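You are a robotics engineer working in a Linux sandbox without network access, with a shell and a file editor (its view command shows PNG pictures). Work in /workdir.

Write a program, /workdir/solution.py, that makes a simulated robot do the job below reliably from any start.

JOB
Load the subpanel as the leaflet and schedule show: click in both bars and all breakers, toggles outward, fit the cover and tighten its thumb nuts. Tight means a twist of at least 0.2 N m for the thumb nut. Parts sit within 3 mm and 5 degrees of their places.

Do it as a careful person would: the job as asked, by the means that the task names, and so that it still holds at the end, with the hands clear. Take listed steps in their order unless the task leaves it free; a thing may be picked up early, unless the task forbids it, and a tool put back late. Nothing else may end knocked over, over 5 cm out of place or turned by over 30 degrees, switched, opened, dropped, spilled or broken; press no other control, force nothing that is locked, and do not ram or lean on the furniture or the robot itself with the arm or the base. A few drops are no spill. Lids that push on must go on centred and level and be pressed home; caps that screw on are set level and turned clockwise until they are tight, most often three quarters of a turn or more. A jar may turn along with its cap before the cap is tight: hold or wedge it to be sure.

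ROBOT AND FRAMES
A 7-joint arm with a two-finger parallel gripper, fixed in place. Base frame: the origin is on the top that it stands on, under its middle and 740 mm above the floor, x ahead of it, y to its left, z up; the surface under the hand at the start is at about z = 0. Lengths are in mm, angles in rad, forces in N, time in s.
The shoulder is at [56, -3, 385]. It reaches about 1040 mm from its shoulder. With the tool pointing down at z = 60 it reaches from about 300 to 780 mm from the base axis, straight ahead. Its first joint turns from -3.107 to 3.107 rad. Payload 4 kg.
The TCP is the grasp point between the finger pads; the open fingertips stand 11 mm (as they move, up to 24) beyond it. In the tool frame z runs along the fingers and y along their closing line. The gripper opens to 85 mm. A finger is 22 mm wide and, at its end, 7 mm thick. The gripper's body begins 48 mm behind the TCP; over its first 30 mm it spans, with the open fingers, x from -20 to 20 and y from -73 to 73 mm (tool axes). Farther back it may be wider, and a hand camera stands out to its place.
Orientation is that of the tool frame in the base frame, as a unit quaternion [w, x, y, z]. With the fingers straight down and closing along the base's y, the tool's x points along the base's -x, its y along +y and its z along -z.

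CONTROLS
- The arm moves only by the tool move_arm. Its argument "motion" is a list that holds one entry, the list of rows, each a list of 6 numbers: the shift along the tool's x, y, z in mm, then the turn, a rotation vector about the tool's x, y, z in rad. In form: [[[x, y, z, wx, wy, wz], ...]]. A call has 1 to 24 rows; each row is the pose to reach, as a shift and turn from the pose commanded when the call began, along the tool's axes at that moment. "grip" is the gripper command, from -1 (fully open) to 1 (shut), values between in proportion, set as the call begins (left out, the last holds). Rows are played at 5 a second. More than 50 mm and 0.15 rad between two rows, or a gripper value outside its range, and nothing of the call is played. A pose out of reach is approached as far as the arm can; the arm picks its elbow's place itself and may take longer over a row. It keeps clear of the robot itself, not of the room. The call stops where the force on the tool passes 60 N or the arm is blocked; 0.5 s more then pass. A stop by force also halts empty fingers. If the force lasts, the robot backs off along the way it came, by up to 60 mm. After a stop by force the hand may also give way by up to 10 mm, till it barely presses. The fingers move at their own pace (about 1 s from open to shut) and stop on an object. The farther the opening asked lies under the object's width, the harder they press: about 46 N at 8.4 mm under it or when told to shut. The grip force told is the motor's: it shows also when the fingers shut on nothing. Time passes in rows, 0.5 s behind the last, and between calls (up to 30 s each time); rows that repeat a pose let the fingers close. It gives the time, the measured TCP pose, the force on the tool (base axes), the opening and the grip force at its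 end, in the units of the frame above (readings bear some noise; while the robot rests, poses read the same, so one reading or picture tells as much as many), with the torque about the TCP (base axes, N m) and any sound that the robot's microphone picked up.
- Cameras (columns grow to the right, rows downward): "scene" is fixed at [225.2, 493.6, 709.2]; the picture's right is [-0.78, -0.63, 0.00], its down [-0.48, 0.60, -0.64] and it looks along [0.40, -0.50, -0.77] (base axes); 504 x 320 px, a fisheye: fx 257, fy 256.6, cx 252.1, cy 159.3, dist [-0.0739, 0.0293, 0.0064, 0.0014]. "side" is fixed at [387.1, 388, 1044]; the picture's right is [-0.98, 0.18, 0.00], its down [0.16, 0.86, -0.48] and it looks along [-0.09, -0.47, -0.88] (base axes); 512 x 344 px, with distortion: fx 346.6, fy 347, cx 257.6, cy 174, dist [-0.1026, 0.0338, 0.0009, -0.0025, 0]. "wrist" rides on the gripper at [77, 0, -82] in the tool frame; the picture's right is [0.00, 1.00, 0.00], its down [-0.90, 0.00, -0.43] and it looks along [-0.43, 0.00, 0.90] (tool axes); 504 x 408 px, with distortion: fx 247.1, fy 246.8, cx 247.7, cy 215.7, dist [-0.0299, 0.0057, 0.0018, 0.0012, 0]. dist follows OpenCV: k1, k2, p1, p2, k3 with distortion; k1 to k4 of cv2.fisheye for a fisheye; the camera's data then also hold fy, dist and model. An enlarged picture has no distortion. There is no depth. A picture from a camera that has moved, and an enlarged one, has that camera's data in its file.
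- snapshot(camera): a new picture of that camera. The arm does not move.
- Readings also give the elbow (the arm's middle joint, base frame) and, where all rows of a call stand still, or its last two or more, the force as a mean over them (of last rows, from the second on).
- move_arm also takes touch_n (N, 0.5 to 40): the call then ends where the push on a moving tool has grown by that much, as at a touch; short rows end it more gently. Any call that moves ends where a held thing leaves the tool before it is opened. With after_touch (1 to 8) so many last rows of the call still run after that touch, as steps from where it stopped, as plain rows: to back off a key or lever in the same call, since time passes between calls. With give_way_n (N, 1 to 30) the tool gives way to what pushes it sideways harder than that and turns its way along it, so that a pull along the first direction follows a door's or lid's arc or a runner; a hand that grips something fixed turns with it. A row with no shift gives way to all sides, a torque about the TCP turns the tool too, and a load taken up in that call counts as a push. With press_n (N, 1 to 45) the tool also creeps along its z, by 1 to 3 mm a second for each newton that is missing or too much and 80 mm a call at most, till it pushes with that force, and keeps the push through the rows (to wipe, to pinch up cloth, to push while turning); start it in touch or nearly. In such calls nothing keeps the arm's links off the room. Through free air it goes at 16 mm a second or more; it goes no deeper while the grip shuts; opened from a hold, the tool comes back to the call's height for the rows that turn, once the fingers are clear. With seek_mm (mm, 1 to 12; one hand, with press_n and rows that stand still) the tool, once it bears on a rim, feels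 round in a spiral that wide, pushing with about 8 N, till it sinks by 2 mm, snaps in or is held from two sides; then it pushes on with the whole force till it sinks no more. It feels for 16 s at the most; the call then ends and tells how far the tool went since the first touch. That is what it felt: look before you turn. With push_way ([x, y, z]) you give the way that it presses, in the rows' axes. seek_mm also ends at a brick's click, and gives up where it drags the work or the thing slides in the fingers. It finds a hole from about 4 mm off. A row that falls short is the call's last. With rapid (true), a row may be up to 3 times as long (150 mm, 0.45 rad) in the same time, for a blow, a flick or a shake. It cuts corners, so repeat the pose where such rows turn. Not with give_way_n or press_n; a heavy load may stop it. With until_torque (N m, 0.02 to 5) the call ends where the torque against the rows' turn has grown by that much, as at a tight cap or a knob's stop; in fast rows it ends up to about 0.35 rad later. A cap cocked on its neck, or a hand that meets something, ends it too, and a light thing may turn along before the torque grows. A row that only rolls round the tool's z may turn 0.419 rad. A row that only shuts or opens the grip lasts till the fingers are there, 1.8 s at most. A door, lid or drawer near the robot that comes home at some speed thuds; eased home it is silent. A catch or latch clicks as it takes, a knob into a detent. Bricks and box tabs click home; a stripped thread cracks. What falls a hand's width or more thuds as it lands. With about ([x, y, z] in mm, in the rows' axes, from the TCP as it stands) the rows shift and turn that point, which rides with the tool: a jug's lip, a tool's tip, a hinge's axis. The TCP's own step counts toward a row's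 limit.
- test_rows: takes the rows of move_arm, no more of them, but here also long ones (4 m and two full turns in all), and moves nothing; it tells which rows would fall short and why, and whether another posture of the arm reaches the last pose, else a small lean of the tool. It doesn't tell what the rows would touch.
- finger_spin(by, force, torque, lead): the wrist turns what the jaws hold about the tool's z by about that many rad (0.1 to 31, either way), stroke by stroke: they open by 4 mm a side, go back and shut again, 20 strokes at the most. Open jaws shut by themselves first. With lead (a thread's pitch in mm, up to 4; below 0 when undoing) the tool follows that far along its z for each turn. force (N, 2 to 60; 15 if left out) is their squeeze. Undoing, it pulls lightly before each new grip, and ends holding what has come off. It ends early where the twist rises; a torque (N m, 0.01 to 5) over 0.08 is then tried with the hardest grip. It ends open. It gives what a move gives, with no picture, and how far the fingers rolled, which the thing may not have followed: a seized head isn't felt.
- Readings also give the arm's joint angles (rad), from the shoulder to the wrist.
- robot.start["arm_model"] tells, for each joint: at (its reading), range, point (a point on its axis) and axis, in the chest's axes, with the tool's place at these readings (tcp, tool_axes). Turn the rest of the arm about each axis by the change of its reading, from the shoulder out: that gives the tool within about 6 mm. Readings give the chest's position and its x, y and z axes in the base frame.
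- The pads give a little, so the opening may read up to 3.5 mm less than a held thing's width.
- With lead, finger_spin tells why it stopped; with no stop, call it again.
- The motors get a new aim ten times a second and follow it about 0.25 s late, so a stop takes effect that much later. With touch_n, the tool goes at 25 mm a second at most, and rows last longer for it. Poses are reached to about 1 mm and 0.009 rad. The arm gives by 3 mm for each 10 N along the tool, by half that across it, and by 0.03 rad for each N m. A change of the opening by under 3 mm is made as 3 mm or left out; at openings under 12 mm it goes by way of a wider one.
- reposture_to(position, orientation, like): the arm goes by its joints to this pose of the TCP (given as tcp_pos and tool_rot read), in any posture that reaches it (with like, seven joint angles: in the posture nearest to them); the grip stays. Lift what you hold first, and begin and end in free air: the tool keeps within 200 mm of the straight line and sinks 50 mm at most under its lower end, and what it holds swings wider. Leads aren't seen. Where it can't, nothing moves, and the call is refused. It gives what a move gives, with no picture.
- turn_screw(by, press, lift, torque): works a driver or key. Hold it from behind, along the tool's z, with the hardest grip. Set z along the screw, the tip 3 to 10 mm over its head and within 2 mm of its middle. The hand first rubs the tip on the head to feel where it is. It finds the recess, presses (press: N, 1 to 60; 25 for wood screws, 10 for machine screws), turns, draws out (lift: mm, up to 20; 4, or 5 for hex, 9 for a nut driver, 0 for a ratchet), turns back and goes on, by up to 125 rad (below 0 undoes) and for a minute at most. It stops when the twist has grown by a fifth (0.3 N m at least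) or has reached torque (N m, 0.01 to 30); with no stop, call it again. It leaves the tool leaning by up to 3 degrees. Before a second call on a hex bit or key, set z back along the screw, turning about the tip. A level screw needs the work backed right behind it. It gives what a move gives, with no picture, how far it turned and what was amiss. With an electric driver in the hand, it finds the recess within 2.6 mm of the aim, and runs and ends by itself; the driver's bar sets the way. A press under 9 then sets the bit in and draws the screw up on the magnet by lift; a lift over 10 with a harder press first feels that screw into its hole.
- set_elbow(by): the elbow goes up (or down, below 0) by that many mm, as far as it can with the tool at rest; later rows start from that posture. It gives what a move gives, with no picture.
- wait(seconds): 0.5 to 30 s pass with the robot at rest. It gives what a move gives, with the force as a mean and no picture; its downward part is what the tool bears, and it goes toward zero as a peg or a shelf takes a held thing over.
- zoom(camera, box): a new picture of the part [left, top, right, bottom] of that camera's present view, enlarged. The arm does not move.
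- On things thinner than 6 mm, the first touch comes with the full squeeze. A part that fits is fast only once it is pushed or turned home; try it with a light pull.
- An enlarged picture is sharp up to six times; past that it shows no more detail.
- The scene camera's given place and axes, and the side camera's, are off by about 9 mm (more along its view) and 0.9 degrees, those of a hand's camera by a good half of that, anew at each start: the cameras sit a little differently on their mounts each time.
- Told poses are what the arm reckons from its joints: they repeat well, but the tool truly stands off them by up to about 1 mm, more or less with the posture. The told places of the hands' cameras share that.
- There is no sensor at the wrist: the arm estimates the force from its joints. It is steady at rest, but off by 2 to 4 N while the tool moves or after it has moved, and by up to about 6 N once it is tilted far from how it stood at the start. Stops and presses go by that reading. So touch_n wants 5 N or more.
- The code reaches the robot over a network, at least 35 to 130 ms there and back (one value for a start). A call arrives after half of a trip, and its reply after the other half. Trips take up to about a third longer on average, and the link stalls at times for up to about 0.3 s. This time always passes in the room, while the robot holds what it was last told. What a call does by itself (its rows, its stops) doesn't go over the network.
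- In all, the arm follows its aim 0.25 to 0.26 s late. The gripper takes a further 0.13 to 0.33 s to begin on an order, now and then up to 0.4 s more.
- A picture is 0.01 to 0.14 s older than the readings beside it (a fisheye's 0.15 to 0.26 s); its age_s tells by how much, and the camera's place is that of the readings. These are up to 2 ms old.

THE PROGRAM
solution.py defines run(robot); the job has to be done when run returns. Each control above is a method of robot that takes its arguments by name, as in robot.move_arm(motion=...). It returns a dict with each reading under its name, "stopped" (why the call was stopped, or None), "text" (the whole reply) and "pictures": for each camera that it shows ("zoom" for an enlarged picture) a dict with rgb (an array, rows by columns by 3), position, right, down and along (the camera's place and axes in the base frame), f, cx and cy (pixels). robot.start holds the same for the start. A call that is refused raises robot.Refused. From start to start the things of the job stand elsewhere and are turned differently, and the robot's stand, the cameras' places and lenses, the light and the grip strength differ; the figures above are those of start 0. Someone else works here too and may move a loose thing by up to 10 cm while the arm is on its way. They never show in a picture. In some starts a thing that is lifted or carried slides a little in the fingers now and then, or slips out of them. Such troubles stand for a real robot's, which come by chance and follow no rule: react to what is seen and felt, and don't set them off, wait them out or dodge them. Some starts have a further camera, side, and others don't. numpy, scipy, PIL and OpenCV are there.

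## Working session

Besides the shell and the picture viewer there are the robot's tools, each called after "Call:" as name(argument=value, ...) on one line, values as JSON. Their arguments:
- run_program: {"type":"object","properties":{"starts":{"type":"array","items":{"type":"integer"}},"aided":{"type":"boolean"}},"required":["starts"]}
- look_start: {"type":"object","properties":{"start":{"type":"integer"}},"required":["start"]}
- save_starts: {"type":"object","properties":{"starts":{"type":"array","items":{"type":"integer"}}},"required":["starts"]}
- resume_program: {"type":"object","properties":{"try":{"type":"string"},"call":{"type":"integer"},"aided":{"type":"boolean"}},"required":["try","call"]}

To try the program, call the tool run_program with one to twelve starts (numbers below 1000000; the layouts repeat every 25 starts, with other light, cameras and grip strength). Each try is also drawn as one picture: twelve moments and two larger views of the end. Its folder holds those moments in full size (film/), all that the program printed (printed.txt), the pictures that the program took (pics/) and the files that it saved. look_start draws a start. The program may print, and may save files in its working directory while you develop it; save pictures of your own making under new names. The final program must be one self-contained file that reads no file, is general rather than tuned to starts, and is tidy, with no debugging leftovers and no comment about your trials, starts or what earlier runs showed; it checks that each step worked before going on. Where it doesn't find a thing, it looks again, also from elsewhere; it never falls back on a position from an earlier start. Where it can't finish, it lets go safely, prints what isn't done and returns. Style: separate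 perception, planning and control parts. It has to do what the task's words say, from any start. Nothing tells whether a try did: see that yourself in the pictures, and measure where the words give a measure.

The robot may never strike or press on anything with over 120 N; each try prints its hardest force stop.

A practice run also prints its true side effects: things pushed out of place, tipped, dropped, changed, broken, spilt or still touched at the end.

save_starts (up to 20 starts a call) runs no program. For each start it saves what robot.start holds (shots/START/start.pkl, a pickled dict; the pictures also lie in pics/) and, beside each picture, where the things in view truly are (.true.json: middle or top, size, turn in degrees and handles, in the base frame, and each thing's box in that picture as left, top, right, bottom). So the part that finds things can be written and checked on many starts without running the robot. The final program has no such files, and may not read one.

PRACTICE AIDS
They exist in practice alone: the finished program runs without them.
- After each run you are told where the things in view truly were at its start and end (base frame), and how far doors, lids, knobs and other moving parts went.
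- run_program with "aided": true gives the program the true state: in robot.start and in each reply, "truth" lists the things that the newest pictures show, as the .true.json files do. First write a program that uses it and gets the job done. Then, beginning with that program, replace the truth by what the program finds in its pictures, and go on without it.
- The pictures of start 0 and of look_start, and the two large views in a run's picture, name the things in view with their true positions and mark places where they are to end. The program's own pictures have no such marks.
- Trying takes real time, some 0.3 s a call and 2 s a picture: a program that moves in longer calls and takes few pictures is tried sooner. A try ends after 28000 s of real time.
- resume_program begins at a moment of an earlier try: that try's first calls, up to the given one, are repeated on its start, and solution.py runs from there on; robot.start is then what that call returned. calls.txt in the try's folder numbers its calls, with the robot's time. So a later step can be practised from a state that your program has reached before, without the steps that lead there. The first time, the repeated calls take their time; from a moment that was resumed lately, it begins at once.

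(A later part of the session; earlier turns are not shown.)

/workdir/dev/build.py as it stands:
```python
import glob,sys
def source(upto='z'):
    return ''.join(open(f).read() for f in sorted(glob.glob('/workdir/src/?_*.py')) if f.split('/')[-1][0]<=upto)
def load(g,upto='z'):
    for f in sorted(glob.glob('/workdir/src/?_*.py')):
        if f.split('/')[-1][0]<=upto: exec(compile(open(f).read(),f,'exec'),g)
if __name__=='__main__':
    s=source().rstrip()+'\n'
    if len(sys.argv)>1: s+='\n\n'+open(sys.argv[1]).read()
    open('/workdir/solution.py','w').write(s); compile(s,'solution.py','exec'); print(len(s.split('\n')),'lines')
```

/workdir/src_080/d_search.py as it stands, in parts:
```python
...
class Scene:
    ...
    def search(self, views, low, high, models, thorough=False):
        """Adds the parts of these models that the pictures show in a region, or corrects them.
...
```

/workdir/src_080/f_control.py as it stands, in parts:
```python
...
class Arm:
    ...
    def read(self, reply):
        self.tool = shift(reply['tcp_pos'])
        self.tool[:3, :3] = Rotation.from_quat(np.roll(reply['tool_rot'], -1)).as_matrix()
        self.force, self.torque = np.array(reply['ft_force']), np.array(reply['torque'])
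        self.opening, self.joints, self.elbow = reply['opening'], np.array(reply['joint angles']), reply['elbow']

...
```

```bash
cd /workdir; cat src/c_vision.py; sed -n 1,150p src/e_plan.py
```

```text
# ======================================================================================
# Perception: pictures, and fitting a shape's edges to them
# ======================================================================================

class View:
    """A picture of the hand camera, with the place of the camera and of the fingers."""

    def __init__(self, picture, told, opening, mount):
        self.rgb = picture['rgb']
        self.tone = cv2.GaussianBlur(np.sqrt(self.rgb.astype(np.float32) + 4), (0, 0), 0.7)
        self.size = np.array(self.rgb.shape[1::-1])
        self.focal = np.array([picture['f'], picture.get('fy', picture['f'])], float)
        self.centre = np.array([picture['cx'], picture['cy']], float)
        self.distortion = picture.get('dist', np.zeros(5))
        self.told, self.tool = told, told @ inverse(CAMERA_ON_TOOL)
        self.fingers = (fingers(int(round(opening))) + box(30, 38, (-90, -64))).at(self.tool)
        self.remount(mount)

    def remount(self, mount):
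        """Takes account of how the camera truly sits on its mount."""
        self.pose = self.told @ mount
        self.eye = self.pose[:3, 3]

    def project(self, points):
        local = (points - self.eye) @ self.pose[:3, :3]
        depth = np.maximum(local[..., 2], 1e-3)
        x, y = np.clip(local[..., 0] / depth, -2, 2), np.clip(local[..., 1] / depth, -2, 2)
        k1, k2, p1, p2, k3 = self.distortion
        r2 = x * x + y * y
        radial = 1 + r2 * (k1 + r2 * (k2 + r2 * k3))
        bent = np.stack([x * radial + 2 * p1 * x * y + p2 * (r2 + 2 * x * x),
                         y * radial + 2 * p2 * x * y + p1 * (r2 + 2 * y * y)], -1)
        return bent * self.focal + self.centre

    def grain(self, point):
        """The size of a pixel there, in mm."""
        return np.linalg.norm(point - self.eye) / self.focal[0]

    def frames(self, points, border=4):
        pixels = self.project(points)
        return ((pixels > border) & (pixels < self.size - 1 - border)).all(-1)

    def shows(self, points, blockers):
        """Tells which points lie in the picture with neither the fingers nor a blocker before them."""
        shown = self.frames(points)
        if shown.any():
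            middle = points[shown].mean(0)
            spread = np.linalg.norm(points[shown] - middle, axis=1).max()
            sight = np.linspace(middle, self.eye, int(np.linalg.norm(self.eye - middle) / 30) + 2)
            blockers = self.fingers.grown(1.5) + blockers
            near = blockers[blockers.distance(sight).min(1) < spread + 15]
            shown[shown] = ~near.hide(points[shown], self.eye)
        return shown

    def sample(self, image, pixels):
        flat = pixels.reshape(len(pixels), -1, 2).astype(np.float32)
        values = cv2.remap(image, flat, None, cv2.INTER_LINEAR, borderMode=cv2.BORDER_REPLICATE)
        return values.reshape(pixels.shape[:-1] + image.shape[2:])

    def sketch(self, shape):
        """The same view with nothing in it but the edges of a shape."""
        seen = self.frames(shape.points)
        seen[seen] = ~shape.body.grown(-0.15).hide(shape.sharp[seen], self.eye)
        half = shape.tangents * shape.lengths[:, None] / 2
        lines = self.project(np.stack([shape.points - half, shape.points + half], 1)[seen])
        drawing, canvas = copy(self), np.full_like(self.tone, 5)
        cv2.polylines(canvas, np.rint(8 * lines).astype(np.int32), False, (15, 15, 15), shift=3)
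        drawing.tone = cv2.GaussianBlur(canvas, (0, 0), 0.7)
        return drawing

    def colours(self, points):
        return self.sample(self.rgb, self.project(points)) if len(points) else np.zeros((0, 3))


@dataclass
class Edges:
    """What pictures show across a shape's edges: per edge point, the nearest steps in colour."""
    point: np.ndarray
    across: np.ndarray
    pixel: np.ndarray       # mm per pixel across the edge
    length: np.ndarray      # of the point's piece of edge, in pixels
    offset: np.ndarray
    strength: np.ndarray

    @staticmethod
    def joined(parts):
        return Edges(*(np.concatenate(column) for column in zip(*(vars(part).values() for part in parts))))

    def match(self, moved, spread):
        """Offset and weight of the step that suits each point best once it has moved across."""
        spread = np.maximum(spread, 0.7 * self.pixel)[:, None]
        weight = self.strength * np.exp(-0.5 * ((self.offset - moved[..., None]) / spread) ** 2)
        best = weight.argmax(-1)
        return self.offset[np.arange(len(self.point)), best], weight.max(-1)

    def slopes(self, pivot):
        """How far each point moves across its edge for a shift, and a turn about the pivot."""
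        return np.hstack([self.across, np.cross(self.point - pivot, self.across)])


def find_edges(shape, pose, view, reach, blockers):
    """Looks for colour steps within `reach` of each visible edge point; None if there are few."""
    eye = apply(inverse(pose), view.eye)
    sight, grain = unit(shape.points - eye), np.linalg.norm(shape.points - eye, axis=1) / view.focal[0]
    facing = np.linalg.norm(np.cross(sight, shape.tangents), axis=1)
    resolved = shape.outline | (abs((sight * shape.discs).sum(1)) > 2.5 * grain)
    seen = (facing > 0.3) & resolved & view.frames(apply(pose, shape.points))
    seen[seen] = ~shape.body.grown(-0.15).hide(shape.sharp[seen], eye)
    seen[seen] = view.shows(apply(pose, shape.points[seen]), blockers)
    if seen.sum() < 6:
        return None
    point, tangent = apply(pose, shape.points[seen]), shape.tangents[seen] @ pose[:3, :3].T
    across = unit(np.cross(point - view.eye, tangent))
    at = view.project(point)
    along = unit(view.project(point + 0.5 * tangent) - at)
    normal = along[:, ::-1] * [-1, 1]
    per_mm = ((view.project(point + 0.5 * across) - at) * normal).sum(1) * 2
    normal, pixel = normal * np.sign(per_mm)[:, None], 1 / abs(per_mm)
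    span = int(np.clip(reach / np.median(pixel), 2, 60)) + 2
    run = np.arange(-span, span + 0.1, 0.5)
    grid = (at[:, None, None] + run[:, None, None] * normal[:, None, None]
            + np.array([-1.5, 0, 1.5])[:, None] * along[:, None, None])
    strip = view.sample(view.tone, grid)
    profile = strip.mean(2)
    step = np.linalg.norm(profile[:, 2:] - profile[:, :-2], axis=2)
    askew = np.linalg.norm(strip[:, 2:-2, 2] - strip[:, 2:-2, 0], axis=2) / 3
    before, here, after = step[:, :-2], step[:, 1:-1], step[:, 2:]
    peak = (here > before) & (here >= after)
    offset = run[2:-2] + 0.25 * (before - after) / np.minimum(before + after - 2 * here, -1e-6)
    clear = np.maximum(here - askew, 0) * peak
    strength = clear ** 2 / (clear ** 2 + 0.3 ** 2)
    order = np.argsort(-strength * (1 - 0.3 * abs(run[2:-2]) / span), axis=1)[:, :5]
    strength = np.pad(np.take_along_axis(strength, order, 1), ((0, 0), (0, 5 - order.shape[1])))
    offset = np.pad(np.take_along_axis(offset * peak, order, 1), ((0, 0), (0, 5 - order.shape[1])))
    return Edges(point, across, pixel, (shape.lengths * facing / grain)[seen], offset * pixel[:, None], strength)


def settle(edges, slopes, spread, start=None, known=0.0, worth=20):
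    """Least squares on the matched steps, drawn ever tighter. The unknowns are scaled so that
    1 is their usual size; `known` is how far they have strayed from their usual value already.
    The points err together, so they count as no more than `worth` independent ones."""
    change = np.zeros(slopes.shape[1]) if start is None else start
    for width in np.geomspace(max(spread, 0.25), 0.25, 6):
        offset, weight = edges.match(slopes @ change, width)
        weight = weight * worth / max(weight.sum(), worth) / (0.25 * edges.pixel ** 2 + 0.25 ** 2)
        system = slopes.T @ (slopes * weight[:, None]) + np.eye(len(change))
        change = np.linalg.solve(system, slopes.T @ (weight * offset) - known)
    return change


def scan(edges, slopes, reach):
    """The best of a grid of values of the first three unknowns, and the grid's step in mm."""
    step = max(reach / 5, 0.8 * np.median(edges.pixel))
    ticks = np.arange(-int(reach / step), int(reach / step) + 1) * step
    scale = np.percentile(abs(slopes[:, :3]), 95, axis=0) + 1e-3
    grid = np.array(list(itertools.product(*[ticks[abs(ticks) <= 3 * s] / s for s in scale])))
    some = slice(None, None, len(slopes) // 200 + 1)
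    few = Edges(*(column[some] for column in vars(edges).values()))
    votes = few.match(grid @ slopes[some, :3].T, 0.6 * step)[1] @ few.length
    return np.pad(grid[votes.argmax()], (0, slopes.shape[1] - 3)), step


def freedom(shifts, turns):
    """The ways that a thing may move, as columns (shift, turn in rad) of their usual size. The
    first two shifts and the first turn are the ones that are searched widely."""
    columns = [np.r_[v, 0, 0, 0] for v in shifts] + [np.r_[0, 0, 0, np.radians(v)] for v in turns]
    columns.insert(2, columns.pop(len(shifts)))
    return np.column_stack(columns)


FLAT = freedom([10 * X, 10 * Y], [10 * Z])
NEARLY_FLAT = freedom([2 * X, 2 * Y, 0.6 * Z], [2 * Z, 0.15 * X, 0.15 * Y])
ALMOST_FIXED = freedom([1.5 * X, 1.5 * Y, 1.0 * Z], [0.3 * Z, 0.15 * X, 0.15 * Y])
ANY_WAY = freedom([10 * X, 10 * Y, 10 * Z], [10 * Z, 5 * X, 5 * Y])


@dataclass
class Fit:
    pose: np.ndarray
    score: float = 0.0      # the share of the visible edges that the pictures bear out
    seen: float = 0.0       # how many edge points were visible, against all in the shape's outline
    weight: float = 0.0     # how many pixels of edge speak for it, beyond what chance gives


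def fit(shape, pose, views, ways, reach, blockers=Boxes()):
    """Moves the shape in the given ways until its edges lie on those of the pictures."""
    result, total = Fit(pose), np.zeros(ways.shape[1])
    for window in [reach] + [w for w in (3.0, 1.2) if w < reach]:
        found = [find_edges(shape, result.pose, view, 1.3 * window, blockers) for view in views]
        if not any(found):
            return Fit(result.pose)
        edges = Edges.joined([part for part in found if part])
        pivot = apply(result.pose, shape.middle)
        slopes = edges.slopes(pivot) @ ways
        start, spread = scan(edges, slopes, window) if window == reach > 1.5 else (None, window / 3)
        change = settle(edges, slopes, spread, start, total)
        total += change
        motion = ways @ change
        matched = edges.match(slopes @ change, 0.4)[1]
        result = Fit(shift(motion[:3]) @ about(pivot, twist(motion[3:])) @ result.pose, matched.mean(),
                     len(slopes) / shape.outline.sum(), (matched - 0.3) @ edges.length)
    return result


def fit_in_hand(shape, grip, was_up, view, blockers):
    """Where a part lies between the pads, and whether it has slid there. Unless it has, its slant and
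    its height along `was_up` (in its own frame) are known from the table that it was taken off."""
    pose, closing = view.tool @ inverse(grip.pose), view.tool[:3, 1]
    up = pose[:3, :3] @ was_up
    level = np.cross(closing, up)
    unmoved = fit(shape, pose, [view], freedom([2 * level, 0.6 * up, 0.5 * closing],
                                               [0.15 * closing, 0.3 * up, 0.15 * level]), 4, blockers)
    ways = freedom([2 * level, 2 * up, 0.5 * closing], [2.5 * closing, 0.4 * up, 0.4 * level])
    pinch = apply(view.tool, (fingertip(grip.width) - 7) * Z)
    guesses = [shift(-drop * unit(Z - closing * closing[2])) @ about(pinch, turn(closing, angle)) @ pose
               for drop in range(0, 36, 5) for angle in np.r_[-45:46:7.5]]
    fits = [fit(shape, guess, [view], ways, 4, blockers) for guess in guesses
            if shape.body.at(guess).distance(pinch[None]).min() < 9]
    moved = max(fits, key=lambda each: each.weight, default=unmoved)
    distance, angle = difference(moved.pose @ shift(shape.middle), unmoved.pose @ shift(shape.middle))
    slid = moved.weight > (1.35 if distance > 3 or angle > 7 else 2.2) * unmoved.weight + 20
    return moved if slid else unmoved, slid


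def sight_panel(guess, view, reach):
    """The panel as one picture shows it, within `reach` of the guess and either way round. Its slots
    repeat, so the fit begins at many places, and the best of these go on."""
    steps, fits = np.arange(-reach, reach + 1, 20), []
    starts = [guess @ shift(x, y, 0) for x, y in itertools.product(steps, steps)]
    for ways, window, keep in ((FLAT, 12, 5), (ANY_WAY, 6, 4), (ANY_WAY, 4, 1)):
        fits = sorted((fit(PANEL, start, [view], ways, window) for start in starts), key=lambda each: -each.weight)
        starts = [shift(depth * unit(view.eye - guess[:3, 3])) @ each.pose @ turn(Z, yaw)
                  for each in fits[:keep] for depth in (-12, 0, 12) for yaw in (0, 180)]
    return fits[0]


def calibrate(sightings):
    """How the camera sits on its mount, and where the panel stands, from pictures of the panel, each with
    its pose in the camera's frame. At each the arm may have been a little off its readings."""
    def motion(values, usual_shift, usual_turn):
        return shift(usual_shift * values[:3]) @ twist(np.radians(usual_turn) * values[3:])

    def poses(unknowns):
        return motion(unknowns[:6], 6, 0.7), first @ motion(np.r_[unknowns[6:8], 0, 0, 0, unknowns[8]], 50, 20)

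    def errors(unknowns):
        (mount, panel), rows = poses(unknowns), [unknowns]
        for (view, seen), slip in zip(sightings, unknowns[9:].reshape(-1, 6)):
            there = apply(seen, marks)
            due = apply(inverse(view.told @ motion(slip, 0.5, 0.06) @ mount) @ panel, marks)
            framed = view.frames(apply(view.pose, there))
            rows.append((due * there[:, 2:] / due[:, 2:] - there)[framed, :2].ravel() / 0.3)
        return np.concatenate(rows)

    marks = (PANEL_HULL + box(84, 90, (4, 20)) + box(40, 40, (14, 20))).corners()
    first = flattened(sightings[0][0].pose @ sightings[0][1])
    return poses(least_squares(errors, np.zeros(9 + 6 * len(sightings)), loss='soft_l1', f_scale=2).x)


# ======================================================================================
# Planning: the arm's reach and its routes
# ======================================================================================

SHOULDER = np.array([60.0, 0.0, 384.8])
UPPER_ARM, FOREARM, WRIST = 420.8, 314.3, 309.5
NEAREST, FARTHEST = 251.0, 720.0        # the wrist's centre from the shoulder
LEAST_LEAN = 0.17                       # of the upper arm, in rad: more upright, the elbow wanders off
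DOWN = turn(Y, 180) @ turn(Z, 180)      # fingers down, camera ahead


class Setback(Exception):
    """A step can't be done, or didn't work, as things stand."""


class Missing(Setback):
    """A part is nowhere to be seen."""


class Posture:
    """How the arm stands, with its elbow up, for each of many poses of the tool."""

    def __init__(self, tools):
        tools = np.reshape(tools, (-1, 4, 4))
        self.wrist = tools[:, :3, 3] - WRIST * tools[:, :3, 2]
        arm = self.wrist - SHOULDER
        self.span = np.linalg.norm(arm, axis=1)
        self.swing = np.arctan2(arm[:, 1], arm[:, 0])
        bend = np.arccos(np.clip((self.span ** 2 - UPPER_ARM ** 2 - FOREARM ** 2) / (2 * UPPER_ARM * FOREARM), -1, 1))
        self.lean = (np.arccos(arm[:, 2] / self.span)
                     - np.arctan2(FOREARM * np.sin(bend), UPPER_ARM + FOREARM * np.cos(bend)))
        forearm = Rotation.from_euler('ZY', np.column_stack([self.swing, self.lean + bend])).as_matrix()
        self.elbow = self.wrist - FOREARM * forearm[:, :, 2]
        m = forearm.transpose(0, 2, 1) @ tools[:, :3, :3] * [-1, -1, 1]
        self.flex = np.arccos(np.clip(m[:, 2, 2], -1, 1))
        self.tuck = m[:, 0, 2]      # how far the hand bends inward; bent outward, the wrist is apt to flip over
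        self.roll = -np.arctan2(m[:, 1, 0] - m[:, 0, 1], m[:, 0, 0] + m[:, 1, 1])
        self.wring = -np.arctan2(m[:, 1, 2], self.tuck) * np.minimum(1, self.flex / 0.4)

    @property
    def room(self):
        """How far the arm is from the nearest of its limits, in steps of 3 mm or 0.02 rad."""
        angles = [self.lean - LEAST_LEAN, 2.6 - abs(self.swing), 1.9 - self.flex, self.tuck + 0.1 * self.flex ** 2,
                  2.8 - abs(self.roll), 2.8 - abs(self.roll - self.wring)]
        return np.minimum(np.min(angles, axis=0) / 0.02, np.minimum(self.span - NEAREST, FARTHEST - self.span) / 3)

    def strain(self, reserve=0.0):
        """Grows toward the joints' ends; infinite where less room is left than the reserve."""
        excess = np.maximum([abs(self.roll - self.wring) - 1.5, abs(self.wring) - 0.6, NEAREST + 15 - self.span,
                             self.span - FARTHEST + 40, 0.35 - self.lean, 0.2 - self.tuck], 0)
        return np.where(self.room > reserve, [0.33, 0.5, 2e-3, 3e-4, 10, 10] @ excess ** 2, np.inf)

    def forearm_gap(self, obstacles):
        points = np.linspace(self.wrist, self.elbow, 5).reshape(-1, 3)
        tall = obstacles[obstacles.middle[:, 2] + np.linalg.norm(obstacles.half, axis=1) > 150]
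        return tall.distance(points).min(0, initial=1e3).reshape(5, -1).min(0) - 50


def within_reach(tools):
    """The tool's poses, each moved outward or inward just as far as the arm needs."""
    arm = tools[:, :3, 3] - WRIST * tools[:, :3, 2] - SHOULDER
    out = np.linalg.norm(arm[:, :2], axis=1)
    least, most = (np.sqrt(np.maximum(span ** 2 - arm[:, 2] ** 2, 0)) for span in (NEAREST, FARTHEST))
    drop = arm[:, 2] - UPPER_ARM * np.cos(LEAST_LEAN)
    least = np.maximum(least, UPPER_ARM * np.sin(LEAST_LEAN) + np.sqrt(np.maximum(FOREARM ** 2 - drop ** 2, 0)))
    tools = tools.copy()
    tools[:, :2, 3] += unit(arm[:, :2]) * (np.clip(out, np.maximum(least, 150), most) - out)[:, None]
    return tools


def coordinates(tool):
    """A pose as swing, distance and height of the wrist, tilt against the upright, and roll."""
    wrist = tool[:3, 3] - WRIST * tool[:3, 2] - SHOULDER
    swing = np.arctan2(wrist[1], wrist[0])
    local = twist(-swing * Z) @ tool
    tilt = unit(np.cross(-Z, local[:3, 2])) * np.arccos(np.clip(-local[2, 2], -1, 1))
    roll = np.radians(bearing((twist(-tilt) @ local)[:3, 0]))
    return np.r_[swing, apply(twist(-swing * Z), tool[:3, 3] - SHOULDER), tilt[:2], roll]


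def sweep(start, end, count):
    """Poses from one set of coordinates to another, both included."""
    steps = np.linspace(start, end, count)
    swing = Rotation.from_rotvec(np.outer(steps[:, 0], Z))
    tilt = Rotation.from_rotvec(np.pad(steps[:, 4:6], ((0, 0), (0, 1))))
    tools = np.tile(SAME, (count, 1, 1))
    tools[:, :3, :3] = (swing * tilt * Rotation.from_rotvec(np.outer(steps[:, 6], Z))).as_matrix() @ DOWN[:3, :3]
    tools[:, :3, 3] = swing.apply(steps[:, 1:4]) + SHOULDER
    return tools


def travel(start, end):
    """About how far the hand goes between coordinates, with turns counted as ways too."""
    change = (end - start) * [450, 1, 1, 1, 330, 330, 200]
    return np.linalg.norm(change, axis=-1)


def plan_route(start, goal, body, obstacles):
    """Poses that take the hand, whose solid is `body`, clear of everything, and its gap at each; or None."""
    if body.gaps(goal, obstacles)[0] < -1.5:
        return None
    return (find_route(start, goal, body, obstacles + TABLE, 10)
            or find_route(start, goal, body, obstacles + TABLE, 90))


def find_route(start, goal, body, obstacles, narrows):
    """A route that has as little room as its ends only within `narrows` mm of them, if there is one."""
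    ends = np.array([start, goal])
    end_gaps, start_room = np.minimum(body.gaps(ends, obstacles), 20) - 1.5, Posture(start).room[0]
    arm_gap = min(Posture(start).forearm_gap(obstacles)[0] - 3, 10)

    def leg(a, b):
        wanted = sweep(a, b, int(travel(a, b) / 9) + 2)
        tools = within_reach(wanted)
        offsets = np.linalg.norm(tools[:, None, :3, 3] - ends[:, :3, 3], axis=2)
        tools[offsets.min(1) < 1] = wanted[offsets.min(1) < 1]
        posture, gaps = Posture(tools), body.gaps(tools, obstacles, 40)
        needed = np.minimum((end_gaps + 0.2 * np.maximum(offsets - narrows, 0)).min(1), 20)
        reached = (posture.room > np.minimum(start_room - 3 + offsets[:, 0] / 40, -1.5)) | (offsets[:, 0] < 25)
        clear = (gaps >= needed) & (posture.forearm_gap(obstacles) > arm_gap)
        return (tools, gaps) if (reached & clear).all() else None

    nodes = [coordinates(start), coordinates(goal)]
    for tool in (start, goal):
        offsets = [height * Z for height in (30, 70, 120, 190, 280)] + [-80 * tool[:3, 2], -160 * tool[:3, 2]]
        offsets += [110 * heading(angle) + height * Z for angle in range(0, 360, 60) for height in (20, 90)]
        stops = [coordinates(via) for via in within_reach(np.array([shift(offset) @ tool for offset in offsets]))]
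        nodes += stops + [stop * [1, 1, 1, 1, 0, 0, 1] for stop in stops[1:5]] + [stops[4] * [1, 1, 1, 1, 0, 0, 0]]
    nodes = np.array(nodes)
    lengths = travel(nodes[:, None], nodes[None]) + 25
    stuck = [k for k in range(2, len(nodes)) if leg(nodes[k], nodes[k]) is None]
    lengths[stuck], lengths[:, stuck] = np.inf, np.inf
    legs = {}
    for _ in range(400):
        costs, before = dijkstra(lengths, indices=1, return_predecessors=True)
        if np.isinf(costs[0]):
            break
        node, route = 0, []
        while node != 1:
            pair = node, before[node]
            if pair not in legs:
                legs[pair] = leg(nodes[node], nodes[before[node]])
            if legs[pair] is None:
                lengths[pair] = lengths[pair[::-1]] = np.inf
                break
            route.append(legs[pair])
            node = before[node]
        else:
            return route
    return None
```

```bash
cd /workdir; cat dev/tightstat.py | head -30; python - <<'E'
import re,glob
for f in sorted(glob.glob('/workdir/runs/080_*/log.txt')):
    L=open(f).read().split('\n')
    out=[]
    for i,l in enumerate(L):
        if 'fill ===== 16' in l or 'PRINT step 16' in l:
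            rows=[re.search(r'Tz (\S+) op (\S+)',x) for x in L[max(i-16,0):i]]
            rows=[(float(m[1]),float(m[2])) for m in rows if m]
            out.append(' '.join(f'{t:.2f}' for t,o in rows if o<28)[-62:])
    print(f.split('/')[-2][-3:],' | '.join(out))
print([f for f in glob.glob('/workdir/runs/0[78]*/log.txt') if 'crack' in open(f).read()])
E
```

```text
import re,glob,sys
import numpy as np
for f in sorted(glob.glob('runs/0[4-9]*/log.txt')):
    lines=open(f).read().split('\n')
    cur=[];mins=[]
    for l in lines:
        if '=====' in l: mins=[]
        m=re.search(r'p \[([^\]]*)\] F \[([^\]]*)\] Tz (\S+) op (\S+)',l)
        if m:
            op=float(m.group(4));F=np.array(m.group(2).split(),float)
            if 'grip=1.0' in l: cur=[]
            cur.append((op,np.hypot(*F[:2]),float(m.group(3))))
        if 'twist ->' in l:
            ops=[c[0] for c in cur]
            if 'True len' in l or max(ops[1:])>min(ops)+0.6 and len(ops)>3 or max(c[1] for c in cur)>9:
                print(f[5:20].split('/')[0].replace('start',''), 'T' if '-> True' in l else 'f','min',min(mins or [0]),'|',' '.join('%.1f'%(c[0]) for c in cur)[:70],'| F',' '.join('%.0f'%c[1] for c in cur)[:50])
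            mins.append(min(ops))
500 0.10 -0.11 0.05 -0.29 0.39 0.58 0.73 0.41 | 0.20 0.03 -0.05 0.15 0.33 0.54 0.41 0.26
501 -0.08 -0.07 -0.07 -0.35 0.45 0.50 0.66 0.39 | 0.27 -0.27 -0.02 0.32 0.59 0.64 0.88 0.61
502 0.01 -0.06 0.04 0.20 0.03 0.67 0.50 | 0.16 0.13 -0.05 -0.27 0.61 0.66 0.78 0.58
503 0.07 -0.12 0.49 0.62 0.58 0.79 0.70 0.40 | 0.20 0.09 -0.32 0.79 0.68 0.66 0.89 0.53
504 0.13 0.05 0.11 0.18 -0.16 0.46 0.63 0.62 | 0.21 0.32 0.12 0.15 0.48 0.55 0.64
505 0.09 0.41 0.44 0.37 0.25 0.68 0.59 0.46 | -0.15 0.03 0.25 0.76 0.65 0.77 0.88 0.96
506 0.13 -0.05 0.49 0.34 0.62 0.67 0.78 0.55 | -0.16 0.07 0.01 -0.36 0.54 0.64 0.70 0.63
507 0.00 0.10 -0.22 0.37 0.43 0.78 0.51 0.40 | -0.30 -0.14 -0.02 -0.06 0.22 0.32 0.28 0.57
508 -0.19 -0.10 -0.07 -0.36 0.09 0.38 0.55 0.25 | -0.11 -0.16 -0.07 -0.34 0.39 0.22 0.57 0.52
509 -0.29 -0.15 -0.27 0.21 0.02 -0.18 0.61 0.37 | 0.00 -0.11 0.11 -0.33 0.53 0.79 0.46
510 0.11 0.02 -0.18 0.39 0.41 0.65 0.55 0.49 | 0.10 0.15 0.04 0.00 0.42 0.58 0.78 0.72
511 -0.06 0.08 0.24 0.00 0.10 0.51 0.46 0.20 | 0.04 0.11 -0.08 0.04 0.40 0.39 0.55 0.17
[]
```

```bash
cd /workdir; python dev/build.py; cp solution.py tmp/clean_081.py; awk 'length>120{print FILENAME": "FNR}' solution.py; grep -n "open(\|pickle\|truth\|CFG\|import os\|import sys\|print(" solution.py | cut -c1-150; python - <<'E'
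import ast,re
src=open('/workdir/solution.py').read(); tree=ast.parse(src)
names=[n.name for n in ast.walk(tree) if isinstance(n,(ast.FunctionDef,ast.ClassDef))]
names+=[t.id for n in tree.body if isinstance(n,ast.Assign) for x in n.targets for t in ast.walk(x) if isinstance(t,ast.Name)]
names+=[a.asname or a.name for n in tree.body if isinstance(n,(ast.Import,ast.ImportFrom)) for a in n.names]
print('unused:',[n for n in set(names) if len(re.findall(r'\b'+n+r'\b',src))<2])
print('blank runs:',len(re.findall(r'\n{4,}',src)), repr(src[-60:]))
E
cd /tmp && python -c "
import importlib.util,time
t=time.time(); s=importlib.util.spec_from_file_location('solution','/workdir/solution.py'); m=importlib.util.module_from_spec(s); s.loader.exec_module(m); print('import ok',round(time.time()-t,1))"
```

```text
2524 lines
2151:                print(f'{place.kind.name}, {place.where}: {setback}; trying again')
2366:            print('A bar or breaker was heard to come loose, and was not heard to go home again.')
2386:                print(f'{place.kind.name}, {place.where}: {setback}; trying again')
2521:        print(f'Stopped: {setback}. Not done:', '; '.join(f'{place.kind.name} ({place.where})' for place in todo))
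unused: ['__len__', '__add__', '__getitem__']
blank runs: 0 'odo))\n    with suppress(Setback):\n        job.stand_clear()\n'
import ok 0.9
```

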